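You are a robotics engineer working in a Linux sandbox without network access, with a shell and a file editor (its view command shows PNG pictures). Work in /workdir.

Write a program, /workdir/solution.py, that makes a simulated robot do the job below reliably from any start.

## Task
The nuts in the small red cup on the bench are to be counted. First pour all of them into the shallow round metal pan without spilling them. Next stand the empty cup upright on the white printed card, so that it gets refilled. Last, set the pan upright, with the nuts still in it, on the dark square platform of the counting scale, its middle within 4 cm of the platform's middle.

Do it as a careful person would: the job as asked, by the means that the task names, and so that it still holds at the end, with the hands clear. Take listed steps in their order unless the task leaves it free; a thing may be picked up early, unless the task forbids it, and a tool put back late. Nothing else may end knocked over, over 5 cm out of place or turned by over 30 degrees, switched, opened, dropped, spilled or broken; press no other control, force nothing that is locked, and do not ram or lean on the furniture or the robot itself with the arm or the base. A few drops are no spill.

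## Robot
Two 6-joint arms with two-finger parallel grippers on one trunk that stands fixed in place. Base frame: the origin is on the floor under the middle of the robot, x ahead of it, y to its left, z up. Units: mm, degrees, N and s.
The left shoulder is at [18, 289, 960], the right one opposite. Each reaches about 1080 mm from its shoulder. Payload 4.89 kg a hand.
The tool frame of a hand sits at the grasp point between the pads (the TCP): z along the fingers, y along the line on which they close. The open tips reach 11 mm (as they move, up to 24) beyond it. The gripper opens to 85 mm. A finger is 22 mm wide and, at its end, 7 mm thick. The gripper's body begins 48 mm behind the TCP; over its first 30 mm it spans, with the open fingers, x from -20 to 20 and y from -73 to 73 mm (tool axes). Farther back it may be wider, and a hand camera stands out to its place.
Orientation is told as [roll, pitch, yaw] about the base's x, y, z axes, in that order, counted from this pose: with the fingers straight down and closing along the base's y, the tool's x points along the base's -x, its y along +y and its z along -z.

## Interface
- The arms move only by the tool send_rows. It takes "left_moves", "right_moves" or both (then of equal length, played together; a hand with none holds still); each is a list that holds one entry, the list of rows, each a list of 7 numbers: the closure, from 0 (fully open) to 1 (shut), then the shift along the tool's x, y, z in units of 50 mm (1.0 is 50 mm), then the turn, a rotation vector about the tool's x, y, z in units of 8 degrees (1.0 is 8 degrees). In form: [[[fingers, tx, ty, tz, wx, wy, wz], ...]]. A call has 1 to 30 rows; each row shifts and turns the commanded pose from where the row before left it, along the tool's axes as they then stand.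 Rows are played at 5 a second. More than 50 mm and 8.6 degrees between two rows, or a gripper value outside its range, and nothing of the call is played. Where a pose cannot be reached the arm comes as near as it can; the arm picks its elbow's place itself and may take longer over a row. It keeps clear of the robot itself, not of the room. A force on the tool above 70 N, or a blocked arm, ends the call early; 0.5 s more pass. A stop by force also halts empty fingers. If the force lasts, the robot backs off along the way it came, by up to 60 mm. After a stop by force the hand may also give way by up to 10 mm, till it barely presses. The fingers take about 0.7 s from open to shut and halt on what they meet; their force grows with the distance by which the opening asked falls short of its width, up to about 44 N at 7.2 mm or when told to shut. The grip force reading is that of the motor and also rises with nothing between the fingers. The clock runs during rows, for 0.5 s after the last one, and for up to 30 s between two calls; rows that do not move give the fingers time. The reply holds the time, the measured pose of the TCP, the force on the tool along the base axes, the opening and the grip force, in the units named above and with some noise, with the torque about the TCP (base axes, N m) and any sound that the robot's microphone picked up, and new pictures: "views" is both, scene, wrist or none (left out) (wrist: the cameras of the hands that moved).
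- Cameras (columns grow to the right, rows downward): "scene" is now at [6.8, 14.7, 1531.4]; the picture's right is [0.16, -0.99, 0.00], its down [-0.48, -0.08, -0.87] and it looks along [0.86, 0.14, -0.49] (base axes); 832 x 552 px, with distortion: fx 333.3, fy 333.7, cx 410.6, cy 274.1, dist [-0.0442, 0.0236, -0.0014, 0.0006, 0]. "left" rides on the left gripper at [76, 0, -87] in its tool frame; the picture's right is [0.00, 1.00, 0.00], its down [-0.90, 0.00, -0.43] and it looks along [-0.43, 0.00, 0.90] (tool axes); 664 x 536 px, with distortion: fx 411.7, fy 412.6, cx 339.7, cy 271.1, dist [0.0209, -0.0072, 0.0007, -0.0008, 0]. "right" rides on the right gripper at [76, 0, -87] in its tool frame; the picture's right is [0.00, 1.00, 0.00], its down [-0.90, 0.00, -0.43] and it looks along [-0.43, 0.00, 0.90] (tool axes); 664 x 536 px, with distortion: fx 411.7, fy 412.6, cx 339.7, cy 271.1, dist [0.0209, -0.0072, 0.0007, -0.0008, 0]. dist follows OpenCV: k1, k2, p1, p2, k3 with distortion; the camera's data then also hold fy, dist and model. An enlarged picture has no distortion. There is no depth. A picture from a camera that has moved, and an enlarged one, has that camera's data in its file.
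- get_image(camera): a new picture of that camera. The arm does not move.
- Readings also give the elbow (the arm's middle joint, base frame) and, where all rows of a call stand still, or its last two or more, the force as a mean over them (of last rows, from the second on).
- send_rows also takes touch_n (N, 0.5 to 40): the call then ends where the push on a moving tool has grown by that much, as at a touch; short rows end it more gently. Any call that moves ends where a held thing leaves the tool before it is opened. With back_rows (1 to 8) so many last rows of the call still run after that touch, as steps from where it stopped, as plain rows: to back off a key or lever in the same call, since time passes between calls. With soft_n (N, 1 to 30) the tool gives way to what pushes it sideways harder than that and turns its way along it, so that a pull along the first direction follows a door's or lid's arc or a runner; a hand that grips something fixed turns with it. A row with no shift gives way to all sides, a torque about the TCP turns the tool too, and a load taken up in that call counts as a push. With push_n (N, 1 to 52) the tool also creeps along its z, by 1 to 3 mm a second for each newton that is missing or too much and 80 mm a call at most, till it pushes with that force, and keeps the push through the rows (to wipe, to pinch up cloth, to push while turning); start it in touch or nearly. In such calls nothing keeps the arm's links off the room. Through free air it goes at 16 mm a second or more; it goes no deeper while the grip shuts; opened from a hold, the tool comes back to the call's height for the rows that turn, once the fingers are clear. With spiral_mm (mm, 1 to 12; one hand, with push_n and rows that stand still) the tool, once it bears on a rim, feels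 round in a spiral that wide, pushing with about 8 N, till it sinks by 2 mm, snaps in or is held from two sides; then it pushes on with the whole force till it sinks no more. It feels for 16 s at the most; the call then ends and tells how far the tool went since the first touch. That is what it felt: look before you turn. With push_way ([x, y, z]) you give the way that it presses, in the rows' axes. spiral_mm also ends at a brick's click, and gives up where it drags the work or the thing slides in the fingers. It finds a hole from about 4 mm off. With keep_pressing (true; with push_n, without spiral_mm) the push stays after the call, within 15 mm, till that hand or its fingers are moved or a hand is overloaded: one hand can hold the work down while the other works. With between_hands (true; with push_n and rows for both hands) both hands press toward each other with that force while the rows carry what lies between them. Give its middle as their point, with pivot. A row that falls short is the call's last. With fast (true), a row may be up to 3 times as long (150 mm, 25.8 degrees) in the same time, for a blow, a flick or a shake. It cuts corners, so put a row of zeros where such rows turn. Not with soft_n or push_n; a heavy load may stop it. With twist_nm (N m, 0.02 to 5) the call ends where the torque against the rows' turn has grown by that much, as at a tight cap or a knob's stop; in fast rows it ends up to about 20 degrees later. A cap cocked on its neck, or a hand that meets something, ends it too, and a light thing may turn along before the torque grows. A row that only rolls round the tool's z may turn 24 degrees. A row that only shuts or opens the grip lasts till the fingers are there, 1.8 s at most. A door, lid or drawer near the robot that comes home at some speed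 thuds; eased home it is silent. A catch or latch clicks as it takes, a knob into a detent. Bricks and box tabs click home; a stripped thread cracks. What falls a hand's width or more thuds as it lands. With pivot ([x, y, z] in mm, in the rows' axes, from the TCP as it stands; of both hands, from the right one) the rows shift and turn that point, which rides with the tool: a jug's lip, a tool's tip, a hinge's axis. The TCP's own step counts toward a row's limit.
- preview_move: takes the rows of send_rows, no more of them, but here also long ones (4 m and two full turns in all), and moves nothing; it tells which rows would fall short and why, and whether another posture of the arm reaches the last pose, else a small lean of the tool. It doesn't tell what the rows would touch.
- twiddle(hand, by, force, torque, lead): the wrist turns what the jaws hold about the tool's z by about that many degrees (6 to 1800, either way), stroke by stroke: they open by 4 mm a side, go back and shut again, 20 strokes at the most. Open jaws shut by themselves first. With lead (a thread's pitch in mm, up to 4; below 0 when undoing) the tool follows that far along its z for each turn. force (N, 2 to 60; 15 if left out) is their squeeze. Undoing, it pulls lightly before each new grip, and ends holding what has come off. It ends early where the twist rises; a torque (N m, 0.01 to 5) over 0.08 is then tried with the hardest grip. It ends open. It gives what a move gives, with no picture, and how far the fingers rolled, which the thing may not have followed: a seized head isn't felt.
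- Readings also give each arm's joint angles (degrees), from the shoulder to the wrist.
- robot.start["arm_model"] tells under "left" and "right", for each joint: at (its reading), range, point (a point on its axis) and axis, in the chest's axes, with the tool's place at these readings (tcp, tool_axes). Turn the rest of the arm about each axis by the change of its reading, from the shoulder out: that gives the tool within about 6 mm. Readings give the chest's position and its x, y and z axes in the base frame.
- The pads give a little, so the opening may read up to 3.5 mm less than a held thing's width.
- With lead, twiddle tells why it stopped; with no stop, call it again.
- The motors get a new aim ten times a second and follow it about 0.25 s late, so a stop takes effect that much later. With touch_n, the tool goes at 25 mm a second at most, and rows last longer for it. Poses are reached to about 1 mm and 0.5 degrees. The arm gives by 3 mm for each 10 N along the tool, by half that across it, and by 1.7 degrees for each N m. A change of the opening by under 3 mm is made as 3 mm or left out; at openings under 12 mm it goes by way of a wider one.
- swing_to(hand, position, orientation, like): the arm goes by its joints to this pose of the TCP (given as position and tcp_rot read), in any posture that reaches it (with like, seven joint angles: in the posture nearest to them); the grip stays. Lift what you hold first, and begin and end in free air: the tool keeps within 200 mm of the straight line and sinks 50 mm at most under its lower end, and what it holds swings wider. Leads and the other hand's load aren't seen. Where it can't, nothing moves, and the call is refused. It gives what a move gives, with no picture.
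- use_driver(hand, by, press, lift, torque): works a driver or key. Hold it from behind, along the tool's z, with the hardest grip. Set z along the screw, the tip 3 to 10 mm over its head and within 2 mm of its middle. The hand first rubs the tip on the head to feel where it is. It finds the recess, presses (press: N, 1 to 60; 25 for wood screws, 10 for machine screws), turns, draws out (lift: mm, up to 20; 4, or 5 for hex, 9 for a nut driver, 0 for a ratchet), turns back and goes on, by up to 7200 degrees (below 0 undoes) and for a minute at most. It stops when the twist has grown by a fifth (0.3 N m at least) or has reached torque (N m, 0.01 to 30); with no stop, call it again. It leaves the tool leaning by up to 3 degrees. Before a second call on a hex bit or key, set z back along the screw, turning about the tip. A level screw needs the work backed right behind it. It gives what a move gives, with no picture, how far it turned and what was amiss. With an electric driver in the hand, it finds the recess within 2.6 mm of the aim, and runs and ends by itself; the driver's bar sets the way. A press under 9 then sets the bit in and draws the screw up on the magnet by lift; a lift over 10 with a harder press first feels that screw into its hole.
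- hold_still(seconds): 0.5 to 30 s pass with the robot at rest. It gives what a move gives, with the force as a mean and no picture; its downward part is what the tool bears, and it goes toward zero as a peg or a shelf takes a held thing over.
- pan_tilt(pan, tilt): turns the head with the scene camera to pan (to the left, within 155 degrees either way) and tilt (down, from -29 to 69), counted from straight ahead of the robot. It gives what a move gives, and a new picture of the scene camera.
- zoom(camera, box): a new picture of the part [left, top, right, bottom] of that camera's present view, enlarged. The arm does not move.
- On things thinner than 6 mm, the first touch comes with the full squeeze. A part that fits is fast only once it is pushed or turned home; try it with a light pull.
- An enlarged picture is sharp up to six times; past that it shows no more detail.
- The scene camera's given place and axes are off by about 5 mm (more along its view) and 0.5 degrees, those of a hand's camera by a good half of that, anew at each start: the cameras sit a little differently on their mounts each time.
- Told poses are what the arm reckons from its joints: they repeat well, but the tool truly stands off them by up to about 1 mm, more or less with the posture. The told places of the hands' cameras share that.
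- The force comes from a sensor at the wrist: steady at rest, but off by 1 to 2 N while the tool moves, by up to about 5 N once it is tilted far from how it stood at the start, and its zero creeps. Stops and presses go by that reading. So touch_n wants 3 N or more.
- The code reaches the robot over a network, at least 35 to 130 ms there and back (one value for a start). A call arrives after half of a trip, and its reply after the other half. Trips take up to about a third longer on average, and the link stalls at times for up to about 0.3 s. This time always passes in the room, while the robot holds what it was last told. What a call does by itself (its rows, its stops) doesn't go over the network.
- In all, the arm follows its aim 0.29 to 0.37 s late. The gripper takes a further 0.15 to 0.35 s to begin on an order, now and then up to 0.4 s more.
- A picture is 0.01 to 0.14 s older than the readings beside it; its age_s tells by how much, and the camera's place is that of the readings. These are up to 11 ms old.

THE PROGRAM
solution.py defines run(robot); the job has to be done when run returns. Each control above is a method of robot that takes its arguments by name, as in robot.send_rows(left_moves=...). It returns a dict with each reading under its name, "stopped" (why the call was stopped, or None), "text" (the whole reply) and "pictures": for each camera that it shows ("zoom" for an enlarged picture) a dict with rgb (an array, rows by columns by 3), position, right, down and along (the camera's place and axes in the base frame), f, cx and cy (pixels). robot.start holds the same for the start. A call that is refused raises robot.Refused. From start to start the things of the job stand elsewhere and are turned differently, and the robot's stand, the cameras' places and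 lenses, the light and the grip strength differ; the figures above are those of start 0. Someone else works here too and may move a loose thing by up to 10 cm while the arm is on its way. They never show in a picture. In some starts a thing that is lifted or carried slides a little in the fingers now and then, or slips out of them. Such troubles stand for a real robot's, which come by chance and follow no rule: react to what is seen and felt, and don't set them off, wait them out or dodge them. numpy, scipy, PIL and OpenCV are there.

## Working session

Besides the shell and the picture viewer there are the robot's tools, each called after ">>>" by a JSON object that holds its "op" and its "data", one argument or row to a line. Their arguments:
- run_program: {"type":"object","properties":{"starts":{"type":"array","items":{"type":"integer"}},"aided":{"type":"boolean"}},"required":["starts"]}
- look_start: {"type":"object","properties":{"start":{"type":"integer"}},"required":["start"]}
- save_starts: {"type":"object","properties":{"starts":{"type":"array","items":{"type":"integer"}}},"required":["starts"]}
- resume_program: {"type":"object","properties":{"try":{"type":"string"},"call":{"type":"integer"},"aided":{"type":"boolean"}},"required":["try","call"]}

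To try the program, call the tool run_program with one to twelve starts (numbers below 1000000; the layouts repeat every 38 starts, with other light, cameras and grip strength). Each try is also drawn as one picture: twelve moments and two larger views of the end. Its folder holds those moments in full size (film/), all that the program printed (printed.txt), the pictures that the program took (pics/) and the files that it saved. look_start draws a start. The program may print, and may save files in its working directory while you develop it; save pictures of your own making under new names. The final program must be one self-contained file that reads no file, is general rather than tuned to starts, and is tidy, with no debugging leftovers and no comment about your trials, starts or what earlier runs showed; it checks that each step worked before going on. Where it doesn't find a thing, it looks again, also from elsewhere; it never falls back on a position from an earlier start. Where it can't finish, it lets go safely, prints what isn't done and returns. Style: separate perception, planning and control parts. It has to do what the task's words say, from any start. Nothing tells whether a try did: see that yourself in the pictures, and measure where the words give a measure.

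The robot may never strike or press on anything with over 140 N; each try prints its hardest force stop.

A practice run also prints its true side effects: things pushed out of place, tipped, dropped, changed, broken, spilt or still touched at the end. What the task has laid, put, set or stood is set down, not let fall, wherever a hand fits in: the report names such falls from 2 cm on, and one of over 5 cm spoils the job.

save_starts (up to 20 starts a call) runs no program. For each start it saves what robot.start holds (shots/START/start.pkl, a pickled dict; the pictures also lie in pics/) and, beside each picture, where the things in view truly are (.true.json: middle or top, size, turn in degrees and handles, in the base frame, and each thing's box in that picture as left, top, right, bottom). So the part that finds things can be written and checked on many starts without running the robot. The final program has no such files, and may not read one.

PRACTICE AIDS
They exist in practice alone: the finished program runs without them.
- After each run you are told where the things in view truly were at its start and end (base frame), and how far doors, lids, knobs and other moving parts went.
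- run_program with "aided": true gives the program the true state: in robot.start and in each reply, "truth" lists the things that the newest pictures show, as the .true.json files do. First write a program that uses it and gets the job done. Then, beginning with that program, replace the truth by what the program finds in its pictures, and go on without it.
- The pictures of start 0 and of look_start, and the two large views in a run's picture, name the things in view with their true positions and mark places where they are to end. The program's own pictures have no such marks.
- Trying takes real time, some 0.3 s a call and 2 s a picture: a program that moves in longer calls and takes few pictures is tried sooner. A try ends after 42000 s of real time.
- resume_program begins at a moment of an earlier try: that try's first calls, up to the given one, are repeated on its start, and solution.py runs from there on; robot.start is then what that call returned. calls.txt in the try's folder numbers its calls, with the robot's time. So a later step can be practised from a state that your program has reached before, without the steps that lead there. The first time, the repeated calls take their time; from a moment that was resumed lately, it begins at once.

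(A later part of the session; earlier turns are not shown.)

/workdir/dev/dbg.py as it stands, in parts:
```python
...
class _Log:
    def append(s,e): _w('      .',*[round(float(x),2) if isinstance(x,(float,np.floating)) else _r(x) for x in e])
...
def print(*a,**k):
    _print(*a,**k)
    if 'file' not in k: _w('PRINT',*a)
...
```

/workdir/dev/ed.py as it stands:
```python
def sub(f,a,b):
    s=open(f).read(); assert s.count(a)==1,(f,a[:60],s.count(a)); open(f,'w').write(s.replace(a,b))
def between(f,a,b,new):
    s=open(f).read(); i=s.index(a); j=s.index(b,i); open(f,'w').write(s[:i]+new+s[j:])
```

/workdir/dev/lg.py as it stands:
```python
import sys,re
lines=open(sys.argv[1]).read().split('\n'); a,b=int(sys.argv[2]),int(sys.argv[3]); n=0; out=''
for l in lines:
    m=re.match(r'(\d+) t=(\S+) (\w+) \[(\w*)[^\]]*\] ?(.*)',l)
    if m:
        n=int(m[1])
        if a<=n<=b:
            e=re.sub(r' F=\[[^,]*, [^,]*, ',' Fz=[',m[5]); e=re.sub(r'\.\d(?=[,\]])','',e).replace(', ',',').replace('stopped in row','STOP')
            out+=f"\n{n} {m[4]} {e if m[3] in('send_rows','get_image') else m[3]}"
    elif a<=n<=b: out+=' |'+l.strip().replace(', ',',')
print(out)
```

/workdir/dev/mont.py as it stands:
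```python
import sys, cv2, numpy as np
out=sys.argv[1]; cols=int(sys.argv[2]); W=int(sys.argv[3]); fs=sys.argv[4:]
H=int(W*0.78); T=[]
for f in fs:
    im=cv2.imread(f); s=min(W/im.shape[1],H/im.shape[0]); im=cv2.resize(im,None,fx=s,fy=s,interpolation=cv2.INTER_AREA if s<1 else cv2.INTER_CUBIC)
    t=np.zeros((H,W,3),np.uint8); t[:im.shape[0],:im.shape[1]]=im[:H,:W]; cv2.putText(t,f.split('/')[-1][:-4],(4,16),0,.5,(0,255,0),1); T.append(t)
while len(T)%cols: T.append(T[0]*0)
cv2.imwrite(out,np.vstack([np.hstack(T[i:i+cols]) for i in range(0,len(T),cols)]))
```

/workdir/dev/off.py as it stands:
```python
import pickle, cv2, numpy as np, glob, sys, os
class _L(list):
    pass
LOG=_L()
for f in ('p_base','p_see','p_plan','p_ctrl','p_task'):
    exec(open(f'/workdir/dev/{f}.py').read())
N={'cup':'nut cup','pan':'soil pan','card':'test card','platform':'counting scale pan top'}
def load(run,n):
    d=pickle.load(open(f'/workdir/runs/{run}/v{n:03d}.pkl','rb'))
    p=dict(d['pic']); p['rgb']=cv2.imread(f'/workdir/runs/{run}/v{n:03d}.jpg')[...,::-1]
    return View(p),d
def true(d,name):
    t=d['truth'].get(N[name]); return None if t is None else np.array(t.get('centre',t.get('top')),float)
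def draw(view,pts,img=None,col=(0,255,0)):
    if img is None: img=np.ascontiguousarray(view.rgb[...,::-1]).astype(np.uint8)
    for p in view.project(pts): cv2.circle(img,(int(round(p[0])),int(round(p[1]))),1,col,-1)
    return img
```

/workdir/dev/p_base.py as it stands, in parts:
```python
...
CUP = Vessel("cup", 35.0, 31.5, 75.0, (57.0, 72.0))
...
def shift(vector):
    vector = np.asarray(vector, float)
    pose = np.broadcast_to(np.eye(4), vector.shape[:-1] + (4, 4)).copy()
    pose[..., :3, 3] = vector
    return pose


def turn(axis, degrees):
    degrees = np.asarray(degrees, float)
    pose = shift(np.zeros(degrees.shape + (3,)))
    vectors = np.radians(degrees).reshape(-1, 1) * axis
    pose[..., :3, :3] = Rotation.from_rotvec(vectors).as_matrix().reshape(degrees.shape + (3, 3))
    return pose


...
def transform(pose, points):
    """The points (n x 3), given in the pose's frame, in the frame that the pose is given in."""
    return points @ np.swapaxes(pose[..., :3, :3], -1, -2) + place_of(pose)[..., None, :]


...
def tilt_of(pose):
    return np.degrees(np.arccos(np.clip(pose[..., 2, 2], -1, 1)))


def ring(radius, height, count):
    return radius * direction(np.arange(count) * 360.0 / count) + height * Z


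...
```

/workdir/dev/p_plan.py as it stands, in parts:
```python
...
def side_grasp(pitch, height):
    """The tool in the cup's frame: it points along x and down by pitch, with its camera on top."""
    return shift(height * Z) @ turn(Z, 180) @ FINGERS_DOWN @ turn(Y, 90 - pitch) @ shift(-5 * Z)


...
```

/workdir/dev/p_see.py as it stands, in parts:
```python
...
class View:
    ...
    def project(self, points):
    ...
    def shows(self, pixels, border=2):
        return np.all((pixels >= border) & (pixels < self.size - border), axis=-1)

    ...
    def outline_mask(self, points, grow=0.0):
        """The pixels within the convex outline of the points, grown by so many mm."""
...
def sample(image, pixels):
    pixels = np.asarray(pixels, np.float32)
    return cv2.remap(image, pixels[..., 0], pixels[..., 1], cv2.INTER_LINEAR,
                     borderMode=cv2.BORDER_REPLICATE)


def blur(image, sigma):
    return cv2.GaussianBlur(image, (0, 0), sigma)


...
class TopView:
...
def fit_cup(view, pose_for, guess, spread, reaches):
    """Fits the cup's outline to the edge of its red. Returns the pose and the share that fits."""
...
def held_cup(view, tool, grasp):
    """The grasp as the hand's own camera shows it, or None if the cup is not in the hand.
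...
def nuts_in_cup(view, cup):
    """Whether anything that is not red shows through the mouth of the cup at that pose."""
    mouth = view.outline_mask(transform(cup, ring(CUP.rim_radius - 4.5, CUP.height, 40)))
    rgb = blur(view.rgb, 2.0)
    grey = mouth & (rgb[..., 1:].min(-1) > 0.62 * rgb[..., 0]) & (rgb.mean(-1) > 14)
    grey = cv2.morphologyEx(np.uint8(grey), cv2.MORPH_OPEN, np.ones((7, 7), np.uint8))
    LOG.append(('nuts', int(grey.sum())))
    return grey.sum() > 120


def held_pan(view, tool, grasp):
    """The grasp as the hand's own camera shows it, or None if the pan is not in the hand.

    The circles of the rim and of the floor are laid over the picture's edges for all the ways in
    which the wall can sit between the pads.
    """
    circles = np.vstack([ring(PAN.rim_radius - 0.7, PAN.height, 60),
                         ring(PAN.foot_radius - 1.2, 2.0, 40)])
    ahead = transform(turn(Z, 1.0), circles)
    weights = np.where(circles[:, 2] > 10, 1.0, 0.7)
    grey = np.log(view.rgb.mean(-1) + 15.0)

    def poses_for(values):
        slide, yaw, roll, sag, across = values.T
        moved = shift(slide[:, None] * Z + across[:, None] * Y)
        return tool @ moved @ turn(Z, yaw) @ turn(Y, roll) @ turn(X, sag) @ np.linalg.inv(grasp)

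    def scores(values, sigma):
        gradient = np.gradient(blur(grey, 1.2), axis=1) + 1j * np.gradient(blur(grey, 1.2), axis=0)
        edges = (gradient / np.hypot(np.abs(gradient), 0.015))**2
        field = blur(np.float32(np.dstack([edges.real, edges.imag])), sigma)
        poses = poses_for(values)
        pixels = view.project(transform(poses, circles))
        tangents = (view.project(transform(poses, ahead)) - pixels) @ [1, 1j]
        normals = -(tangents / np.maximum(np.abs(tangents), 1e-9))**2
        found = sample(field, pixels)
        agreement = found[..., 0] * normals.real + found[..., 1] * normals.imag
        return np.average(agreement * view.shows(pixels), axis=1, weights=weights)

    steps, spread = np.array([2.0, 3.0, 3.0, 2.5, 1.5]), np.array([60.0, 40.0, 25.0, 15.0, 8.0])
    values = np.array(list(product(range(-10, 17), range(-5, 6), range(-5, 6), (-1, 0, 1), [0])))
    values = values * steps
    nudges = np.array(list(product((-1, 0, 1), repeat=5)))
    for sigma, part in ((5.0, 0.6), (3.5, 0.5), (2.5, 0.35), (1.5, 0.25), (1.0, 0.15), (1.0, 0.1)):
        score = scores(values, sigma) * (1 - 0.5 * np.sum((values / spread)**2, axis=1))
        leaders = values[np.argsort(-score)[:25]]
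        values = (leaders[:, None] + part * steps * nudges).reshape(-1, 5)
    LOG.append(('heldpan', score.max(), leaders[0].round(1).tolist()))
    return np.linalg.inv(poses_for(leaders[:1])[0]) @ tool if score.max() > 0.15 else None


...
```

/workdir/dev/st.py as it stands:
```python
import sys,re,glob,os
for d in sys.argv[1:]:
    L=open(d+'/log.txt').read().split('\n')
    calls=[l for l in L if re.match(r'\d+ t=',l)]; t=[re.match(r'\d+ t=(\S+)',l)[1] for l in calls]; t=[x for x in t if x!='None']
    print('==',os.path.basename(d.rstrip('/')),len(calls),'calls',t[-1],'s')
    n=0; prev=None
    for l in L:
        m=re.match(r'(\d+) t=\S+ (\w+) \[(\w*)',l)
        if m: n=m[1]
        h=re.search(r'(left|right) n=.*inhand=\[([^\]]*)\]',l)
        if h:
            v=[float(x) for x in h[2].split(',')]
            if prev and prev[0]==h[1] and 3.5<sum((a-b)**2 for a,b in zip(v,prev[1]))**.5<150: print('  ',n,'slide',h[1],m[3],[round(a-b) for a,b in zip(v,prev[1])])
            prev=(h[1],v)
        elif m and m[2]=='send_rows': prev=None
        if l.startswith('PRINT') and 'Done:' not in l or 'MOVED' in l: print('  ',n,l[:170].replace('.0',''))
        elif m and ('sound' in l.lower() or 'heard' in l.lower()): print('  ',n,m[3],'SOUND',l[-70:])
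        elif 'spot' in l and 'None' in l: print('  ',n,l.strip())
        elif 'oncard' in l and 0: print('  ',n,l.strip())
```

>>> {"op": "run_program", "data": {
  "starts": [12,16,17,18,19,20,21,22,23,24,25,26],
  "aided": true
}}

```text
start 12: the program ran to its end; ended at 116 s after 76 calls; force stops 0; side effects: none; picture: runs/011_start12/film.png
truly, at the start (base frame, mm): nut cup middle [768.0, 148.0, 898.0], turned 1.0 degrees; soil pan middle [663.0, 276.0, 885.0], turned 176.0 degrees; test card middle [699.0, -304.0, 861.0], turned -61.0 degrees; counting scale pan top top [870.0, -30.0, 932.0], turned -90.0 degrees; counting scale switch middle [743.0, -125.0, 896.0], turned to -0.0 degrees (shut 0.0, open 24.0); counting scale tare key middle [744.0, -80.0, 900.0], slid to -0.0 (shut 0.0, open 3.0)
truly, at the end (base frame, mm): nut cup middle [770.0, 143.0, 898.0], turned -1.0 degrees; soil pan middle [663.0, 276.0, 885.0], turned 176.0 degrees; test card middle [699.0, -304.0, 861.0], turned -61.0 degrees; counting scale pan top top [870.0, -30.0, 932.0], turned -90.0 degrees; counting scale tare key middle [744.0, -80.0, 900.0], slid to -0.0 (shut 0.0, open 3.0); label printer print key middle [839.0, 337.0, 910.0], slid to -0.0 (shut 0.0, open 3.0); counting scale pan middle [870.0, -30.0, 931.0], slid to 0.0 (shut -1.0, open 7.0); counting scale middle [870.0, -30.0, 890.0], turned -90.0 degrees; counting scale switch middle [743.0, -125.0, 896.0], turned to -0.0 degrees (shut 0.0, open 24.0); pasted circuit board middle [690.0, 540.0, 868.0], turned -85.0 degrees; label printer middle [899.0, 380.0, 902.0], turned -90.0 degrees; label printer lid middle [946.0, 380.0, 965.0], turned to -0.0 degrees (shut 0.0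, open 100.0); reflow oven start key middle [865.0, 665.0, 1020.0], slid to -0.0 (shut 0.0, open 3.0)
truly, parts that move: counting scale switch turns from 0 (shut) to 24 (open) degrees: -0 at the start, -0 to -0 on the way, -0 at the end; counting scale tare key slides from 0 (shut) to 3 (open) mm: -0 at the start, -0 to -0 on the way, -0 at the end; label printer print key slides from 0 (shut) to 3 (open) mm: -0 at the start, -0 to -0 on the way, -0 at the end; label printer lid turns from 0 (shut) to 100 (open) degrees: -0 at the start, -0 to -0 on the way, -0 at the end; counting scale pan slides from -1 (shut) to 7 (open) mm: 0 at the start, 0 to 0 on the way, 0 at the end; reflow oven start key slides from 0 (shut) to 3 (open) mm: -0 at the start, -0 to -0 on the way, -0 at the end
Trying to pour the nuts into the pan: there is no free way for the hand.
Trying to pour the nuts into the pan: there is no free way for the hand.
Trying to pour the nuts into the pan: the right hand was stopped in row 5 (right hand): the force on the tool changed by as much as was asked; the commanded pose now lies on the row's line, as far along as the tool got.
Trying to pour the nuts into the pan: the right hand was stopped in row 5 (right hand): the force on the tool changed by as much as was asked; the commanded pose now lies on the row's line, as far along as the tool got.
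Trying to pour the nuts into the pan: the right hand was stopped in row 5 (right hand): the force on the tool changed by as much as was asked; the commanded pose now lies on the row's line, as far along as the tool got.
Not done: pour the nuts into the pan; stand the cup on the card; set the pan on the scale

start 16: the program ran to its end; ended at 154 s after 89 calls; force stops 0; side effects: none; picture: runs/011_start16/film.png
truly, at the start (base frame, mm): nut cup middle [705.0, -102.0, 898.0], turned 13.0 degrees; soil pan middle [712.0, 263.0, 885.0], turned 3.0 degrees; test card middle [810.0, -283.0, 861.0], turned -10.0 degrees; counting scale pan top top [920.0, -30.0, 932.0], turned -90.0 degrees
truly, at the end (base frame, mm): nut cup middle [816.0, -275.0, 900.0], turned 10.0 degrees; soil pan middle [915.0, -23.0, 957.0], turned 5.0 degrees; test card middle [810.0, -283.0, 861.0], turned -10.0 degrees; counting scale pan top top [920.0, -30.0, 931.0], turned -90.0 degrees
truly, parts that move: counting scale tare key slides from 0 (shut) to 3 (open) mm: -0 at the start, -0 to -0 on the way, -0 at the end; counting scale switch turns from 0 (shut) to 24 (open) degrees: -0 at the start, -0 to -0 on the way, -0 at the end; counting scale pan slides from -1 (shut) to 7 (open) mm: 0 at the start, 0 to 0.5 on the way, 0.5 at the end; label printer print key slides from 0 (shut) to 3 (open) mm: -0 at the start, -0 to -0 on the way, -0 at the end; reflow oven start key slides from 0 (shut) to 3 (open) mm: -0 at the start, -0 to -0 on the way, -0 at the end; label printer lid turns from 0 (shut) to 100 (open) degrees: -0 at the start, -0 to -0 on the way, -0 at the end
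Done: the nuts are in the pan, the cup is on the card, the pan is on the scale.

start 17: the program ran to its end; ended at 321 s after 179 calls; force stops 0; side effects: none; picture: runs/011_start17/film.png
truly, at the start (base frame, mm): nut cup middle [741.0, -123.0, 898.0], turned -78.0 degrees; soil pan middle [719.0, 348.0, 885.0], turned -6.0 degrees; test card middle [757.0, -360.0, 861.0], turned -151.0 degrees; counting scale pan top top [920.0, -30.0, 932.0], turned -90.0 degrees; counting scale tare key middle [794.0, -80.0, 900.0], slid to -0.0 (shut 0.0, open 3.0)
truly, at the end (base frame, mm): nut cup middle [666.0, 37.0, 898.0], turned -44.0 degrees; soil pan middle [711.0, 154.0, 885.0], turned -6.0 degrees; test card middle [757.0, -360.0, 861.0], turned -151.0 degrees; counting scale pan top top [920.0, -30.0, 932.0], turned -90.0 degrees; counting scale tare key middle [794.0, -80.0, 900.0], slid to -0.0 (shut 0.0, open 3.0); counting scale switch middle [793.0, -125.0, 896.0], turned to -0.0 degrees (shut 0.0, open 24.0); counting scale pan middle [920.0, -30.0, 931.0], slid to 0.0 (shut -1.0, open 7.0); counting scale middle [920.0, -30.0, 890.0], turned -90.0 degrees
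truly, parts that move: counting scale tare key slides from 0 (shut) to 3 (open) mm: -0 at the start, -0 to -0 on the way, -0 at the end; counting scale pan slides from -1 (shut) to 7 (open) mm: 0 at the start, 0 to 0 on the way, 0 at the end; counting scale switch turns from 0 (shut) to 24 (open) degrees: -0 at the start, -0 to -0 on the way, -0 at the end; reflow oven start key slides from 0 (shut) to 3 (open) mm: -0 at the start, -0 to -0 on the way, -0 at the end; reflow oven profile dial turns from 0 (shut) to 90 (open) degrees: 0 at the start, 0 to 0 on the way, 0 at the end; label printer print key slides from 0 (shut) to 3 (open) mm: -0 at the start, -0 to -0 on the way, -0 at the end; label printer lid turns from 0 (shut) to 100 (open) degrees: -0 at the start, -0 to -0 on the way, -0 at the end; reflow oven drawer slides from 0 (shut) to 190 (open) mm: 0 at the start, 0 to 0 on the way, 0 at the end
Trying to pour the nuts into the pan: the right hand did not get where it was sent.
Trying to pour the nuts into the pan: the right hand did not get where it was sent.
Trying to pour the nuts into the pan: the right hand did not get where it was sent.
Trying to pour the nuts into the pan: the right hand did not get where it was sent.
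Trying to pour the nuts into the pan: the right hand did not get where it was sent.
Not done: pour the nuts into the pan; stand the cup on the card; set the pan on the scale

start 18: the program ran to its end; ended at 182 s after 103 calls; force stops 0; side effects: none; picture: runs/011_start18/film.png
truly, at the start (base frame, mm): nut cup middle [682.0, -95.0, 898.0], turned -65.0 degrees; soil pan middle [858.0, 196.0, 885.0], turned 7.0 degrees; test card middle [804.0, -334.0, 861.0], turned -38.0 degrees; counting scale pan top top [870.0, -30.0, 932.0], turned -90.0 degrees
truly, at the end (base frame, mm): nut cup middle [805.0, -334.0, 900.0], turned -70.0 degrees; soil pan middle [862.0, -26.0, 957.0], turned 5.0 degrees; test card middle [804.0, -334.0, 861.0], turned -38.0 degrees; counting scale pan top top [870.0, -30.0, 931.0], turned -90.0 degrees; counting scale switch middle [743.0, -125.0, 896.0], turned to -0.0 degrees (shut 0.0, open 24.0)
truly, parts that move: counting scale switch turns from 0 (shut) to 24 (open) degrees: -0 at the start, -0 to -0 on the way, -0 at the end; counting scale tare key slides from 0 (shut) to 3 (open) mm: -0 at the start, -0 to -0 on the way, -0 at the end; counting scale pan slides from -1 (shut) to 7 (open) mm: 0 at the start, 0 to 0.5 on the way, 0.5 at the end; label printer lid turns from 0 (shut) to 100 (open) degrees: -0 at the start, -0 to -0 on the way, -0 at the end; label printer print key slides from 0 (shut) to 3 (open) mm: -0 at the start, -0 to -0 on the way, -0 at the end; reflow oven start key slides from 0 (shut) to 3 (open) mm: -0 at the start, -0 to -0 on the way, -0 at the end; reflow oven profile dial turns from 0 (shut) to 90 (open) degrees: 0 at the start, 0 to 0 on the way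, 0 at the end
Done: the nuts are in the pan, the cup is on the card, the pan is on the scale.

start 19: the program ran to its end; ended at 140 s after 84 calls; force stops 0; side effects: none; picture: runs/011_start19/film.png
truly, at the start (base frame, mm): nut cup middle [684.0, 8.0, 898.0], turned 3.0 degrees; soil pan middle [734.0, 197.0, 885.0], turned -92.0 degrees; test card middle [790.0, -249.0, 861.0], turned -163.0 degrees; counting scale pan top top [920.0, -30.0, 932.0], turned -90.0 degrees
truly, at the end (base frame, mm): nut cup middle [795.0, -245.0, 900.0], turned -10.0 degrees; soil pan middle [915.0, -27.0, 957.0], turned -93.0 degrees; test card middle [790.0, -249.0, 861.0], turned -163.0 degrees; counting scale pan top top [920.0, -30.0, 931.0], turned -90.0 degrees
truly, parts that move: counting scale tare key slides from 0 (shut) to 3 (open) mm: -0 at the start, -0 to -0 on the way, -0 at the end; label printer print key slides from 0 (shut) to 3 (open) mm: -0 at the start, -0 to -0 on the way, -0 at the end; label printer lid turns from 0 (shut) to 100 (open) degrees: -0 at the start, -0 to -0 on the way, -0 at the end; reflow oven start key slides from 0 (shut) to 3 (open) mm: -0 at the start, -0 to -0 on the way, -0 at the end; counting scale switch turns from 0 (shut) to 24 (open) degrees: -0 at the start, -0 to -0 on the way, -0 at the end; counting scale pan slides from -1 (shut) to 7 (open) mm: 0 at the start, 0 to 0.6 on the way, 0.5 at the end
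Done: the nuts are in the pan, the cup is on the card, the pan is on the scale.

start 20: the program ran to its end; ended at 199 s after 120 calls; force stops 0; side effects: none; picture: runs/011_start20/film.png
truly, at the start (base frame, mm): nut cup middle [649.0, 29.0, 898.0], turned 108.0 degrees; soil pan middle [666.0, 376.0, 885.0], turned 180.0 degrees; test card middle [667.0, -185.0, 861.0], turned -118.0 degrees; counting scale pan top top [870.0, -30.0, 932.0], turned -90.0 degrees; counting scale switch middle [743.0, -125.0, 896.0], turned to -0.0 degrees (shut 0.0, open 24.0)
truly, at the end (base frame, mm): nut cup middle [668.0, -181.0, 900.0], turned 106.0 degrees; soil pan middle [862.0, -30.0, 957.0], turned 179.0 degrees; test card middle [667.0, -185.0, 861.0], turned -118.0 degrees; counting scale pan top top [870.0, -30.0, 931.0], turned -90.0 degrees; counting scale switch middle [743.0, -125.0, 896.0], turned to -0.0 degrees (shut 0.0, open 24.0)
truly, parts that move: counting scale switch turns from 0 (shut) to 24 (open) degrees: -0 at the start, -0 to -0 on the way, -0 at the end; counting scale tare key slides from 0 (shut) to 3 (open) mm: -0 at the start, -0 to -0 on the way, -0 at the end; counting scale pan slides from -1 (shut) to 7 (open) mm: 0 at the start, 0 to 0.5 on the way, 0.5 at the end; reflow oven start key slides from 0 (shut) to 3 (open) mm: -0 at the start, -0 to -0 on the way, -0 at the end; label printer print key slides from 0 (shut) to 3 (open) mm: -0 at the start, -0 to -0 on the way, -0 at the end; label printer lid turns from 0 (shut) to 100 (open) degrees: -0 at the start, -0 to -0 on the way, -0 at the end; reflow oven drawer slides from 0 (shut) to 190 (open) mm: 0 at the start, 0 to 0 on the way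, 0 at the end
Trying to set the pan on the scale: the pan has slid in the fingers.
Done: the nuts are in the pan, the cup is on the card, the pan is on the scale.

start 21: the program ran to its end; ended at 159 s after 98 calls; force stops 0; side effects: none; picture: runs/011_start21/film.png
truly, at the start (base frame, mm): nut cup middle [706.0, 107.0, 898.0], turned -158.0 degrees; soil pan middle [722.0, 246.0, 885.0], turned -85.0 degrees; test card middle [750.0, -314.0, 861.0], turned 101.0 degrees; counting scale pan top top [920.0, -30.0, 932.0], turned -90.0 degrees
truly, at the end (base frame, mm): nut cup middle [754.0, -312.0, 900.0], turned -165.0 degrees; soil pan middle [919.0, -24.0, 957.0], turned -83.0 degrees; test card middle [750.0, -314.0, 861.0], turned 101.0 degrees; counting scale pan top top [920.0, -30.0, 931.0], turned -90.0 degrees
truly, parts that move: counting scale pan slides from -1 (shut) to 7 (open) mm: 0 at the start, 0 to 0.5 on the way, 0.5 at the end; counting scale tare key slides from 0 (shut) to 3 (open) mm: -0 at the start, -0 to -0 on the way, -0 at the end; label printer print key slides from 0 (shut) to 3 (open) mm: -0 at the start, -0 to -0 on the way, -0 at the end; reflow oven start key slides from 0 (shut) to 3 (open) mm: -0 at the start, -0 to -0 on the way, -0 at the end; label printer lid turns from 0 (shut) to 100 (open) degrees: -0 at the start, -0 to -0 on the way, -0 at the end; counting scale switch turns from 0 (shut) to 24 (open) degrees: -0 at the start, -0 to -0 on the way, -0 at the end
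Done: the nuts are in the pan, the cup is on the card, the pan is on the scale.

start 22: the program ran to its end; ended at 182 s after 111 calls; force stops 0; side effects: none; picture: runs/011_start22/film.png
truly, at the start (base frame, mm): nut cup middle [668.0, -90.0, 898.0], turned 79.0 degrees; soil pan middle [710.0, 200.0, 885.0], turned 0.0 degrees; test card middle [757.0, -378.0, 861.0], turned -173.0 degrees; counting scale pan top top [870.0, -30.0, 932.0], turned -90.0 degrees; counting scale switch middle [743.0, -125.0, 896.0], turned to -0.0 degrees (shut 0.0, open 24.0); counting scale tare key middle [744.0, -80.0, 900.0], slid to -0.0 (shut 0.0, open 3.0)
truly, at the end (base frame, mm): nut cup middle [760.0, -380.0, 900.0], turned 90.0 degrees; soil pan middle [865.0, -32.0, 957.0], turned -1.0 degrees; test card middle [767.0, -375.0, 861.0], turned -172.0 degrees; counting scale pan top top [870.0, -30.0, 931.0], turned -90.0 degrees; counting scale switch middle [743.0, -125.0, 896.0], turned to -0.0 degrees (shut 0.0, open 24.0)
truly, parts that move: counting scale switch turns from 0 (shut) to 24 (open) degrees: -0 at the start, -0 to -0 on the way, -0 at the end; counting scale tare key slides from 0 (shut) to 3 (open) mm: -0 at the start, -0 to -0 on the way, -0 at the end; counting scale pan slides from -1 (shut) to 7 (open) mm: 0 at the start, 0 to 0.5 on the way, 0.5 at the end; label printer print key slides from 0 (shut) to 3 (open) mm: -0 at the start, -0 to -0 on the way, -0 at the end; label printer lid turns from 0 (shut) to 100 (open) degrees: -0 at the start, -0 to -0 on the way, -0 at the end; reflow oven start key slides from 0 (shut) to 3 (open) mm: -0 at the start, -0 to -0 on the way, -0 at the end
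Trying to stand the cup on the card: the cup does not stand on the card.
Done: the nuts are in the pan, the cup is on the card, the pan is on the scale.

start 23: the program ran to its end; ended at 143 s after 83 calls; force stops 0; side effects: none; picture: runs/011_start23/film.png
truly, at the start (base frame, mm): nut cup middle [618.0, 27.0, 898.0], turned -172.0 degrees; soil pan middle [673.0, 254.0, 885.0], turned -158.0 degrees; test card middle [717.0, -307.0, 861.0], turned -100.0 degrees; counting scale pan top top [820.0, 20.0, 932.0], turned -90.0 degrees
truly, at the end (base frame, mm): nut cup middle [720.0, -307.0, 900.0], turned 177.0 degrees; soil pan middle [819.0, 27.0, 957.0], turned -159.0 degrees; test card middle [717.0, -307.0, 861.0], turned -100.0 degrees; counting scale pan top top [820.0, 20.0, 931.0], turned -90.0 degrees
truly, parts that move: counting scale tare key slides from 0 (shut) to 3 (open) mm: -0 at the start, -0 to -0 on the way, -0 at the end; counting scale switch turns from 0 (shut) to 24 (open) degrees: -0 at the start, -0 to -0 on the way, -0 at the end; counting scale pan slides from -1 (shut) to 7 (open) mm: 0 at the start, 0 to 0.5 on the way, 0.5 at the end; label printer print key slides from 0 (shut) to 3 (open) mm: -0 at the start, -0 to -0 on the way, -0 at the end; label printer lid turns from 0 (shut) to 100 (open) degrees: -0 at the start, -0 to -0 on the way, -0 at the end
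Done: the nuts are in the pan, the cup is on the card, the pan is on the scale.

start 24: the program ran to its end; ended at 148 s after 83 calls; force stops 0; side effects: none; picture: runs/011_start24/film.png
truly, at the start (base frame, mm): nut cup middle [615.0, 12.0, 898.0], turned 80.0 degrees; soil pan middle [709.0, 169.0, 885.0], turned -3.0 degrees; test card middle [626.0, -312.0, 861.0], turned -103.0 degrees; counting scale pan top top [820.0, -80.0, 932.0], turned -90.0 degrees; counting scale switch middle [693.0, -175.0, 896.0], turned to -0.0 degrees (shut 0.0, open 24.0); counting scale tare key middle [694.0, -130.0, 900.0], slid to -0.0 (shut 0.0, open 3.0)
truly, at the end (base frame, mm): nut cup middle [630.0, -311.0, 900.0], turned 50.0 degrees; soil pan middle [817.0, -77.0, 957.0], turned -3.0 degrees; test card middle [626.0, -312.0, 861.0], turned -103.0 degrees; counting scale pan top top [820.0, -80.0, 931.0], turned -90.0 degrees; counting scale switch middle [693.0, -175.0, 896.0], turned to -0.0 degrees (shut 0.0, open 24.0); counting scale tare key middle [694.0, -130.0, 900.0], slid to -0.0 (shut 0.0, open 3.0); pasted circuit board middle [640.0, 490.0, 868.0], turned -85.0 degrees; parts tray middle [910.0, -350.0, 880.0], turned -88.0 degrees
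truly, parts that move: counting scale switch turns from 0 (shut) to 24 (open) degrees: -0 at the start, -0 to -0 on the way, -0 at the end; counting scale tare key slides from 0 (shut) to 3 (open) mm: -0 at the start, -0 to -0 on the way, -0 at the end; counting scale pan slides from -1 (shut) to 7 (open) mm: 0 at the start, 0 to 0.5 on the way, 0.5 at the end; label printer print key slides from 0 (shut) to 3 (open) mm: -0 at the start, -0 to -0 on the way, -0 at the end; label printer lid turns from 0 (shut) to 100 (open) degrees: -0 at the start, -0 to -0 on the way, -0 at the end; reflow oven start key slides from 0 (shut) to 3 (open) mm: -0 at the start, -0 to -0 on the way, -0 at the end; reflow oven profile dial turns from 0 (shut) to 90 (open) degrees: 0 at the start, 0 to 0 on the way, 0 at the end
Done: the nuts are in the pan, the cup is on the card, the pan is on the scale.

start 25: the program ran to its end; ended at 160 s after 88 calls; force stops 0; side effects: none; picture: runs/011_start25/film.png
truly, at the start (base frame, mm): nut cup middle [673.0, -167.0, 898.0], turned -66.0 degrees; soil pan middle [671.0, 332.0, 885.0], turned -88.0 degrees; test card middle [777.0, -398.0, 861.0], turned 170.0 degrees; counting scale pan top top [870.0, -30.0, 932.0], turned -90.0 degrees
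truly, at the end (base frame, mm): nut cup middle [782.0, -397.0, 900.0], turned -70.0 degrees; soil pan middle [865.0, -19.0, 957.0], turned -91.0 degrees; test card middle [777.0, -398.0, 861.0], turned 170.0 degrees; counting scale pan top top [870.0, -30.0, 931.0], turned -90.0 degrees; counting scale switch middle [743.0, -125.0, 896.0], turned to -0.0 degrees (shut 0.0, open 24.0)
truly, parts that move: counting scale switch turns from 0 (shut) to 24 (open) degrees: -0 at the start, -0 to -0 on the way, -0 at the end; counting scale tare key slides from 0 (shut) to 3 (open) mm: -0 at the start, -0 to -0 on the way, -0 at the end; counting scale pan slides from -1 (shut) to 7 (open) mm: 0 at the start, 0 to 0.5 on the way, 0.5 at the end; reflow oven start key slides from 0 (shut) to 3 (open) mm: -0 at the start, -0 to -0 on the way, -0 at the end; label printer print key slides from 0 (shut) to 3 (open) mm: -0 at the start, -0 to -0 on the way, -0 at the end; label printer lid turns from 0 (shut) to 100 (open) degrees: -0 at the start, -0 to -0 on the way, -0 at the end
Done: the nuts are in the pan, the cup is on the card, the pan is on the scale.

start 26: the program ran to its end; ended at 151 s after 88 calls; force stops 0; side effects: none; picture: runs/011_start26/film.png
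truly, at the start (base frame, mm): nut cup middle [663.0, 42.0, 898.0], turned -124.0 degrees; soil pan middle [672.0, 236.0, 885.0], turned 1.0 degrees; test card middle [771.0, -256.0, 861.0], turned 2.0 degrees; counting scale pan top top [870.0, -30.0, 932.0], turned -90.0 degrees
truly, at the end (base frame, mm): nut cup middle [775.0, -254.0, 900.0], turned -136.0 degrees; soil pan middle [865.0, -28.0, 957.0], turned -2.0 degrees; test card middle [771.0, -256.0, 861.0], turned 2.0 degrees; counting scale pan top top [870.0, -30.0, 931.0], turned -90.0 degrees; counting scale switch middle [743.0, -125.0, 896.0], turned to -0.0 degrees (shut 0.0, open 24.0)
truly, parts that move: counting scale switch turns from 0 (shut) to 24 (open) degrees: -0 at the start, -0 to -0 on the way, -0 at the end; counting scale tare key slides from 0 (shut) to 3 (open) mm: -0 at the start, -0 to -0 on the way, -0 at the end; counting scale pan slides from -1 (shut) to 7 (open) mm: 0 at the start, 0 to 0.5 on the way, 0.5 at the end; label printer print key slides from 0 (shut) to 3 (open) mm: -0 at the start, -0 to -0 on the way, -0 at the end; reflow oven start key slides from 0 (shut) to 3 (open) mm: -0 at the start, -0 to -0 on the way, -0 at the end; label printer lid turns from 0 (shut) to 100 (open) degrees: -0 at the start, -0 to -0 on the way, -0 at the end
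Done: the nuts are in the pan, the cup is on the card, the pan is on the scale.
```

```bash
cd /workdir; python3 dev/st.py runs/011_*
```

```text
== 011_start12 76 calls 116.4 s
   24 PRINT Trying to pour the nuts into the pan: there is no free way for the hand.
   43 PRINT Trying to pour the nuts into the pan: there is no free way for the hand.
   56 PRINT Trying to pour the nuts into the pan: the right hand was stopped in row 5 (right hand): the force on the tool changed by as much as was asked; the commanded pose no
   65 PRINT Trying to pour the nuts into the pan: the right hand was stopped in row 5 (right hand): the force on the tool changed by as much as was asked; the commanded pose no
   74 PRINT Trying to pour the nuts into the pan: the right hand was stopped in row 5 (right hand): the force on the tool changed by as much as was asked; the commanded pose no
   76 PRINT Not done: pour the nuts into the pan; stand the cup on the card; set the pan on the scale
== 011_start16 89 calls 153.5 s
   22 slide right lift [-22, 0, 6]
   30 slide right tip_cup [-1, 0, 5]
   36 slide right tip_cup [4, 0, 2]
== 011_start17 179 calls 321.2 s
   46 spot pan None
   52 PRINT Trying to pour the nuts into the pan: the right hand did not get where it was sent.
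   76 spot pan None
   82 PRINT Trying to pour the nuts into the pan: the right hand did not get where it was sent.
   106 spot pan None
   112 PRINT Trying to pour the nuts into the pan: the right hand did not get where it was sent.
   135 spot pan None
   141 PRINT Trying to pour the nuts into the pan: the right hand did not get where it was sent.
   165 spot pan None
   171 PRINT Trying to pour the nuts into the pan: the right hand did not get where it was sent.
   179 PRINT Not done: pour the nuts into the pan; stand the cup on the card; set the pan on the scale
== 011_start18 103 calls 182.3 s
== 011_start19 84 calls 140.2 s
   52 slide right travel [4, 1, -4]
   54 spot card None
== 011_start20 120 calls 199.0 s
   20 slide left lift [-1, -2, 3]
   22 slide left travel [1, 1, 4]
   90 slide left lift [-1, 0, 18]
   91 PRINT Trying to set the pan on the scale: the pan has slid in the fingers.
== 011_start21 98 calls 159.2 s
   64 slide right travel [10, 0, -9]
   66 spot card None
== 011_start22 111 calls 182.4 s
   50 slide right travel [-23, 0, 4]
   57 !! MOVED nut cup [764, -376, 908] -> [808, -364, 900] tilt 0
   57 !! MOVED test card [757, -378, 861] -> [766, -376, 861] tilt 0
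   61 PRINT Trying to stand the cup on the card: the cup does not stand on the card.
   102 slide left travel [0, 0, 4]
== 011_start23 83 calls 143.3 s
   74 slide left travel [2, -1, 5]
== 011_start24 83 calls 148.1 s
== 011_start25 88 calls 160.2 s
== 011_start26 88 calls 151.3 s
   56 spot card None
```

```bash
cd /workdir && python3 dev/lg.py runs/011_start22/log.txt 49 60 | cut -c1-200 | sed 's/(right hand): the force on the tool changed by as much as was asked; the commanded pose now//'; python3 dev/lg.py runs/011_start17/log.txt 43 52 | cut -c1-150;  python3 dev/lg.py runs/011_start12/log.txt 16 24 | cut -c1-150; python3 dev/lg.py runs/011_start12/log.txt 52 56 | cut -c1-150; python3 dev/mont.py dev/m.png 4 400 runs/011_start17/v046.jpg runs/011_start12/v024.jpg runs/011_start12/v055.jpg runs/011_start22/v056.jpg 2>&1 | tail -1; ls runs/011_start12/v0[25]*.jpg runs/011_start22/v05*.jpg | xargs -n1 basename | tr '\n' ' '
```

```text
49 see_in_hand right |. held 0.87 |inhand [-6.3,-1.6,38.3] tilt 0.6 err [0.2,5.6,-0.5] true tilt 0 |. nuts 0
50 travel right n=30 p=[757,-377,934] w=67.8 Fz=[-2]  inhand=[-23,0,5] tilt=23
51 travel right n=1 p=[757,-377,934] w=67.8 Fz=[-2]  inhand=[-23,-0,5] tilt=23
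52 travel left n=13 p=[621,-136,1217] w=85.1 Fz=[-0] 
53 watch left |. 0.8 0.6 |. local 0.6 |spot card [757.2,-381.6,862.0] err [0.2,-3.6]
54 see_in_hand right |. held 0.68 |inhand [8.0,-2.0,62.6] tilt 0.6 err [-2.8,1.1,-2.1] true tilt 23
55 set_down right n=2 p=[769,-375,934] w=67.5 Fz=[-2]  inhand=[-24,-0,5] tilt=23
56 set_down right n=23 p=[769,-375,930] w=67.5 Fz=[-1] STOP 5  l inhand=[-23,-0,5] tilt=23
57 see_in_hand right |. held 0.68 |inhand [8.7,-1.4,62.4] tilt 0.9 err [-2.7,0.7,-2.1] true tilt 23 |!! MOVED nut cup [764.0,-376.0,908.0] -> [808.0,-364.0,900.0] tilt 0 |!! MOVED test card [757.0,-37
58 let_go right n=1 p=[769,-375,930] w=85.1 Fz=[-2] 
59 let_go right n=14 p=[671,-392,1012] w=85.1 Fz=[-2] 
60 stand_cup_on_card right |. cup 0.77 0.82 |spot cup [815.7,-361.7,860.0] err [7.7,2.3] |. 0.8 0.9 |spot card [771.6,-374.3,862.0] err [5.6,1.7] |. oncard [45.4,6.4]

43 see_in_hand right |. held 0.82 |inhand [-4.3,1.6,37.8] tilt 0.7 err [-0.9,-2.1,2.1] true tilt 0
44 travel right n=14 p=[668,209,977] w=67.2 Fz=[-1]  inhand=[-0,-1,6] tilt=0
45 pan_is_still_at left |. 0.6 0.38 |. local 0.36
46 watch left |. 0.6 0.38 |. local 0.36 |spot pan None
47 travel right n=30 p=[560,-399,977] w=67.2 Fz=[-0]  inhand=[0,0,6] tilt=4
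48 travel right n=10 p=[553,-442,1132] w=67.2 Fz=[-1]  inhand=[0,0,6] tilt=5
49 travel left n=6 p=[521,224,1193] w=30.0 Fz=[-1] 
50 watch left |. 0.6 0.71 |spot pan [709.2,154.1,860.0] err [-1.8,0.1]
51 travel right n=30 p=[636,41,977] w=67.2 Fz=[-0]  inhand=[-0,-0,6] tilt=1
52 travel right n=9 p=[652,128,977] w=67.2 Fz=[-1]  inhand=[0,-0,6] tilt=0 |PRINT Trying to pour the nuts into the pan: the right hand did not get whe

16 approach right |. cup 0.78 0.77 |spot cup [764.1,146.8,860.0] err [-3.9,-1.2]
17 approach right n=9 p=[719,151,919] w=85.2 Fz=[-0] 
18 approach right |. cup 0.78 0.95 |spot cup [763.7,146.3,860.0] err [-4.3,-1.7]
19 take_cup right n=5 p=[758,145,900] w=85.2 Fz=[-0] 
20 take_cup right |. held 0.85
21 take_cup right n=1 p=[758,145,900] w=66.5 Fz=[3]  inhand=[2,-0,9] tilt=0
22 lift right n=4 p=[758,145,933] w=66.5 Fz=[-2]  inhand=[1,-0,10] tilt=0
23 see_in_hand right |. held 0.87 |inhand [-5.6,1.4,33.9] tilt 0.7 err [-4.3,-1.3,5.8] true tilt 0
24 watch left |. 0.6 0.7 |spot pan [659.6,274.7,860.0] err [-3.4,-1.3] |PRINT Trying to pour the nuts into the pan: there is no free way for the hand.

52 take_cup right n=1 p=[661,152,989] w=85.2 Fz=[-1] 
53 approach right |. cup 0.79 0.81 |spot cup [766.8,142.1,860.0] err [-3.2,-0.9]
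54 approach right n=9 p=[721,146,927] w=85.2 Fz=[-1] 
55 approach right |. cup 0.83 0.89 |spot cup [765.6,142.0,860.0] err [-4.4,-1.0]
56 take_cup right n=5 p=[748,143,912] w=85.2 Fz=[-1] STOP 5 (right hand): the force on the tool changed by as much as was asked; the commanded pose no
AttributeError: 'NoneType' object has no attribute 'shape'
v020.jpg v023.jpg v024.jpg v025.jpg v026.jpg v029.jpg v051.jpg v053.jpg v055.jpg v059.jpg v053.jpg v054.jpg v057.jpg 
```

```bash
cd /workdir && python3 dev/mont.py dev/m.png 3 440 runs/011_start17/v046.jpg runs/011_start12/v024.jpg runs/011_start12/v055.jpg runs/011_start22/v049.jpg runs/011_start22/v054.jpg runs/011_start22/v053.jpg; grep -c . runs/011_start22/log.txt; python3 - <<'EOF'
import json
print([ (t['name'],t.get('size'),t.get('centre')) for t in json.load(open('/workdir/shots/12/pics/000_scene.true.json')) if 'scale' in t['name']] if 0 else '')
import pickle
d=pickle.load(open('/workdir/runs/011_start12/v055.pkl','rb'))
print([(k,t.get('size'),t.get('centre',t.get('top'))) for k,t in d['truth'].items() if 'scale' in k], d['seen']['platform'].round())
EOF
```

```text
225

[('counting scale pan top', [200.0, 180.0], [870.0, -30.0, 932.0]), ('counting scale switch', None, [743.0, -125.0, 896.0]), ('counting scale tare key', None, [744.0, -80.0, 900.0]), ('counting scale pan', None, [870.0, -30.0, 931.0]), ('counting scale', [240.0, 240.0, 60.0], [870.0, -30.0, 890.0])] [862. -30. 932.]
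```

View /workdir/dev/m.png

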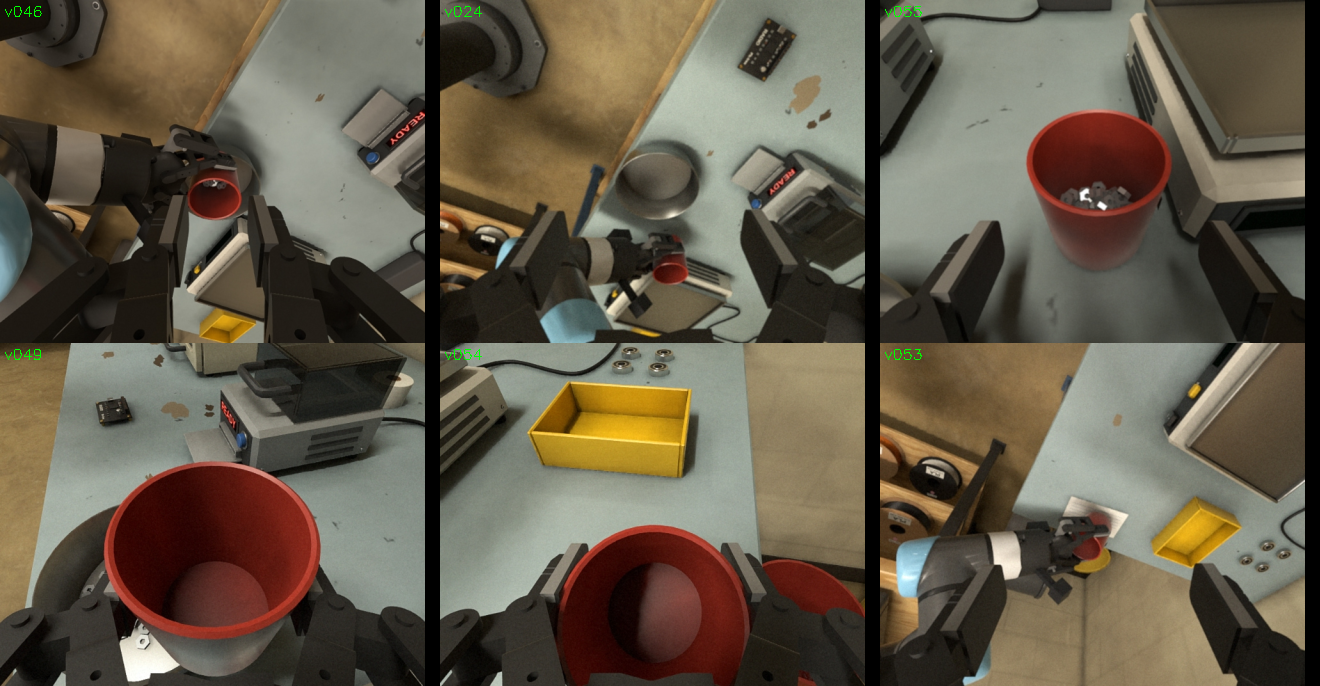

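```bash
cd /workdir/dev && python3 - <<'EOF'
from ed import *
between('p_see.py','    guesses = product(np.arange(-36.0','def nuts_in_cup','''    fits = []
    for pitch in (0.0, -12.0, 12.0, -24.0, 24.0):
        guesses = product(np.arange(-36.0, 31.0, 4.0), np.arange(-16.0, 21.0, 4.0), [0.0], [pitch])
        pose, share = fit_cup(view, pose_for, max(guesses, key=contrast), (30, 20, 5, SP), (5, 3, 1.5))
        fits.append((share - PEN * abs(pitch), pose))
    share, pose = max(fits, key=lambda fit: fit[0])
    LOG.append(('held', [round(float(f[0]), 2) for f in fits], fits))
    return np.linalg.inv(pose) @ tool if share > 0.5 else None


''')
EOF
cat > /tmp/t.py <<'EOF'
exec(open('/workdir/dev/off.py').read())
import time
PEN=0
fs=[]
for f in sorted(glob.glob('/workdir/runs/011_*/v*.pkl')):
    d=pickle.load(open(f,'rb'))
    if d['where'].startswith('see_in_hand') and d['cam']=='right': fs.append((f.split('/')[-2],int(f[-7:-4])))
sel=[('011_start22',54),('011_start22',57),('011_start16',23),('011_start21',67)]+fs[::9]
for SP in (4,12):
    print('SP',SP); E=[]
    for run,n in sel:
        if not os.path.exists(f'/workdir/runs/{run}/v{n:03d}.pkl'): continue
        v,d=load(run,n); LOG.clear(); tool=d['tool']['right']; t0=time.time(); g=held_cup(v,tool,side_grasp(25,38)); tt=d['truth']['nut cup']['tilt']
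        e=[int(round(tilt_of(p)-tt)) for s,p in LOG[-1][2]]; k=int(np.argmax(LOG[-1][1])); E.append((e[0],e[k]))
        if len(E)<=4: print(run,n,'true',tt,LOG[-1][1],e,f'{time.time()-t0:.1f}s')
    print('first',[a for a,b in E[4:]]); print('best',[b for a,b in E[4:]])
EOF
python3 /tmp/t.py
```

```text
SP 4
011_start22 54 true 23 [0.68, 0.72, 0.7, 0.74, 0.6] [-22, -22, -22, -20, 14] 0.4s
011_start22 57 true 23 [0.7, 0.68, 0.68, 0.65, 0.64] [-22, -22, -22, -23, 14] 0.4s
011_start16 23 true 3 [0.58, 0.81, 0.82, 0.44, 0.82] [-1, 0, 0, 4, -1] 0.5s
011_start21 67 true 2 [0.76, 0.81, 0.76, 0.74, 0.76] [1, 1, 1, 0, 1] 0.4s
first [1, -2, 1, 1, 0, -1, 0, -1, -1, 0, 0, 0, -22, 0, 2, -1, 0, 1, -1]
best [1, -1, 0, 1, 0, -1, 0, 0, -1, 0, 0, 0, -20, 0, 3, -1, 0, 1, -1]
SP 12
011_start22 54 true 23 [0.68, 0.7, 0.7, 0.72, 0.6] [-22, -22, -22, -22, 14] 0.4s
011_start22 57 true 23 [0.68, 0.72, 0.7, 0.65, 0.64] [-22, -22, -22, -23, 15] 0.4s
011_start16 23 true 3 [0.58, 0.77, 0.82, 0.44, 0.81] [-1, 0, 0, 4, -1] 0.4s
011_start21 67 true 2 [0.76, 0.81, 0.76, 0.74, 0.76] [1, 1, 1, 0, 1] 0.4s
first [1, -2, 1, 1, 0, 0, 0, -1, -1, 0, 0, 0, -22, 0, 2, -1, 0, 1, 0]
best [1, -1, 0, 1, 0, -1, 1, 0, -1, 0, 0, 0, -22, 0, 2, -1, 0, 1, -1]
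```

```bash
cd /workdir/dev && python3 - <<'EOF'
from ed import *
between('p_see.py','    fits = []\n','def nuts_in_cup','''    fits = []
    for pitch in (0.0, 12.0):
        guesses = product(np.arange(-36.0, 31.0, 4.0), np.arange(-16.0, 21.0, 4.0), [0.0], [pitch])
        fits.append(fit_cup(view, pose_for, max(guesses, key=contrast), (30, 20, 5, 4), (5, 3, 1.5)))
    pose, share = max(fits, key=lambda fit: fit[1])
    LOG.append(('held', share))
    return np.linalg.inv(leaned_to_floor(view, pose)) @ tool if share > 0.5 else None


def leaned_to_floor(view, cup):
    """The cup's pose, leaned about its mouth if its bare floor clearly shows elsewhere.

    Seen from nearly straight above, the rim alone does not tell how the cup leans.
    """
    leans = np.arange(-30.0, 31.0)
    poses = cup @ shift(CUP.height * Z) @ turn(Y, leans) @ shift(-CUP.height * Z)
    mouth = np.float32(mouth_mask(view, cup))
    score = np.zeros(len(leans))
    for radius in CUP.foot_radius - np.arange(1.0, 4.0):
        floor = ring(radius, 2.5, 60)
        shown = sample(mouth, view.project(transform(poses, floor)))
        agreement = circle_agreement(view, poses, floor, 2.0, faint=0.005) * shown
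        score = np.maximum(score, agreement.sum(1) / np.maximum(shown.sum(1), 36))
    best = score.argmax()
    LOG.append(('floor', leans[best], score[best]))
    return poses[best] if score[best] > 0.45 and abs(leans[best]) > 6 else cup


def mouth_mask(view, cup):
    return view.outline_mask(transform(cup, ring(CUP.rim_radius - 4.5, CUP.height, 40)))


def circle_agreement(view, poses, points, tolerance, faint):
    """For points on circles around the poses' z: how well an edge runs along, from -1 to 1."""
    grey = blur(np.log(view.rgb.mean(-1) + 15.0), 1.2)
    gradient = np.gradient(grey, axis=1) + 1j * np.gradient(grey, axis=0)
    edges = (gradient / np.hypot(np.abs(gradient), faint))**2
    pixels = view.project(transform(poses, points))
    found = sample(blur(np.float32(np.dstack([edges.real, edges.imag])), tolerance), pixels)
    tangents = (view.project(transform(poses @ turn(Z, 1.0), points)) - pixels) @ [1, 1j]
    normals = -(tangents / np.maximum(np.abs(tangents), 1e-9))**2
    return (found[..., 0] * normals.real + found[..., 1] * normals.imag) * view.shows(pixels)


''')
sub('p_see.py','''    mouth = view.outline_mask(transform(cup, ring(CUP.rim_radius - 4.5, CUP.height, 40)))
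    rgb = blur(view.rgb, 2.0)
    grey = mouth & (''','''    rgb = blur(view.rgb, 2.0)
    grey = mouth_mask(view, cup) & (''')
sub('p_see.py','''    ahead = transform(turn(Z, 1.0), circles)
''','')
sub('p_see.py','''    grey = np.log(view.rgb.mean(-1) + 15.0)

    def poses_for''','''
    def poses_for''')
between('p_see.py','    def scores(values, sigma):','    steps, spread = np.array([2.0','')
sub('p_see.py','''        score = scores(values, sigma) * (1 - 0.5 * np.sum((values / spread)**2, axis=1))
''','''        agreement = circle_agreement(view, poses_for(values), circles, sigma, faint=0.015)
        score = np.average(agreement, axis=1, weights=weights)
        score *= 1 - 0.5 * np.sum((values / spread)**2, axis=1)
''')
EOF
cat > /tmp/t.py <<'EOF'
exec(open('/workdir/dev/off.py').read())
fs=[]
for f in sorted(glob.glob('/workdir/runs/01[01]_*/v*.pkl')):
    d=pickle.load(open(f,'rb'))
    if d['where'].startswith('see_in_hand') and d['cam']=='right': fs.append((f.split('/')[-2],int(f[-7:-4])))
R=[]
for run,n in [('011_start22',54),('011_start22',57)]+fs[::2]:
    v,d=load(run,n); LOG.clear(); tool=d['tool']['right']; g=held_cup(v,tool,side_grasp(25,38)); tt=d['truth']['nut cup']['tilt']
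    if g is None: print(run,n,'none',LOG); continue
    p=tool@np.linalg.inv(g); fl=LOG[-1]; c=transform(p,np.array([[0,0,37.5]]))[0]-true(d,'cup'); sh=LOG[0][1]; nuts_in_cup(v,p)
    R.append((fl[1],fl[2],LOG[-1][1]>120,tilt_of(p)-tt,np.linalg.norm(c),sh))
    if abs(fl[1])>6 and fl[2]>0.33 or len(R)<3 or abs(R[-1][3])>5: print(run,n,tt,np.round(R[-1],2))
R=np.array(R); e=R[:,2]==0
print(len(R),'empty floor score pct',np.percentile(R[e,1],[0,10,50,90]).round(2),'lean',np.percentile(R[e,0],[0,10,50,90,100]),'full',np.percentile(R[~e,1],[50,90,100]).round(2),'share min',np.sort(R[:,5])[:4].round(2),'err',np.percentile(R[:,4],[50,90,100]).round(1))
EOF
python3 /tmp/t.py
```

```text
011_start22 54 23 [-17.     0.6    1.    -4.53   8.79   0.7 ]
011_start22 57 23 [-17.     0.6    1.    -5.45   8.38   0.7 ]
010_start6 55 70 [-10.     0.4    1.     0.05   5.37   1.  ]
010_start6 68 120 [-13.     0.35   0.    -0.53   5.92   0.97]
010_start9 32 40 [-7.    0.44  1.    0.01  2.36  0.77]
010_start9 45 110 [-11.     0.42   0.    -0.05   0.73   0.85]
011_start22 54 23 [-17.     0.6    1.    -4.53   8.79   0.7 ]
011_start24 32 70 [-8.    0.37  1.   -0.3   3.38  0.87]
160 empty floor score pct [0.09 0.2  0.45 0.7 ] lean [-13.   -2.8   0.    1.    4. ] full [0.31 0.4  0.6 ] share min [0.69 0.7  0.7  0.7 ] err [ 4.5  7.7 11.2]
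```

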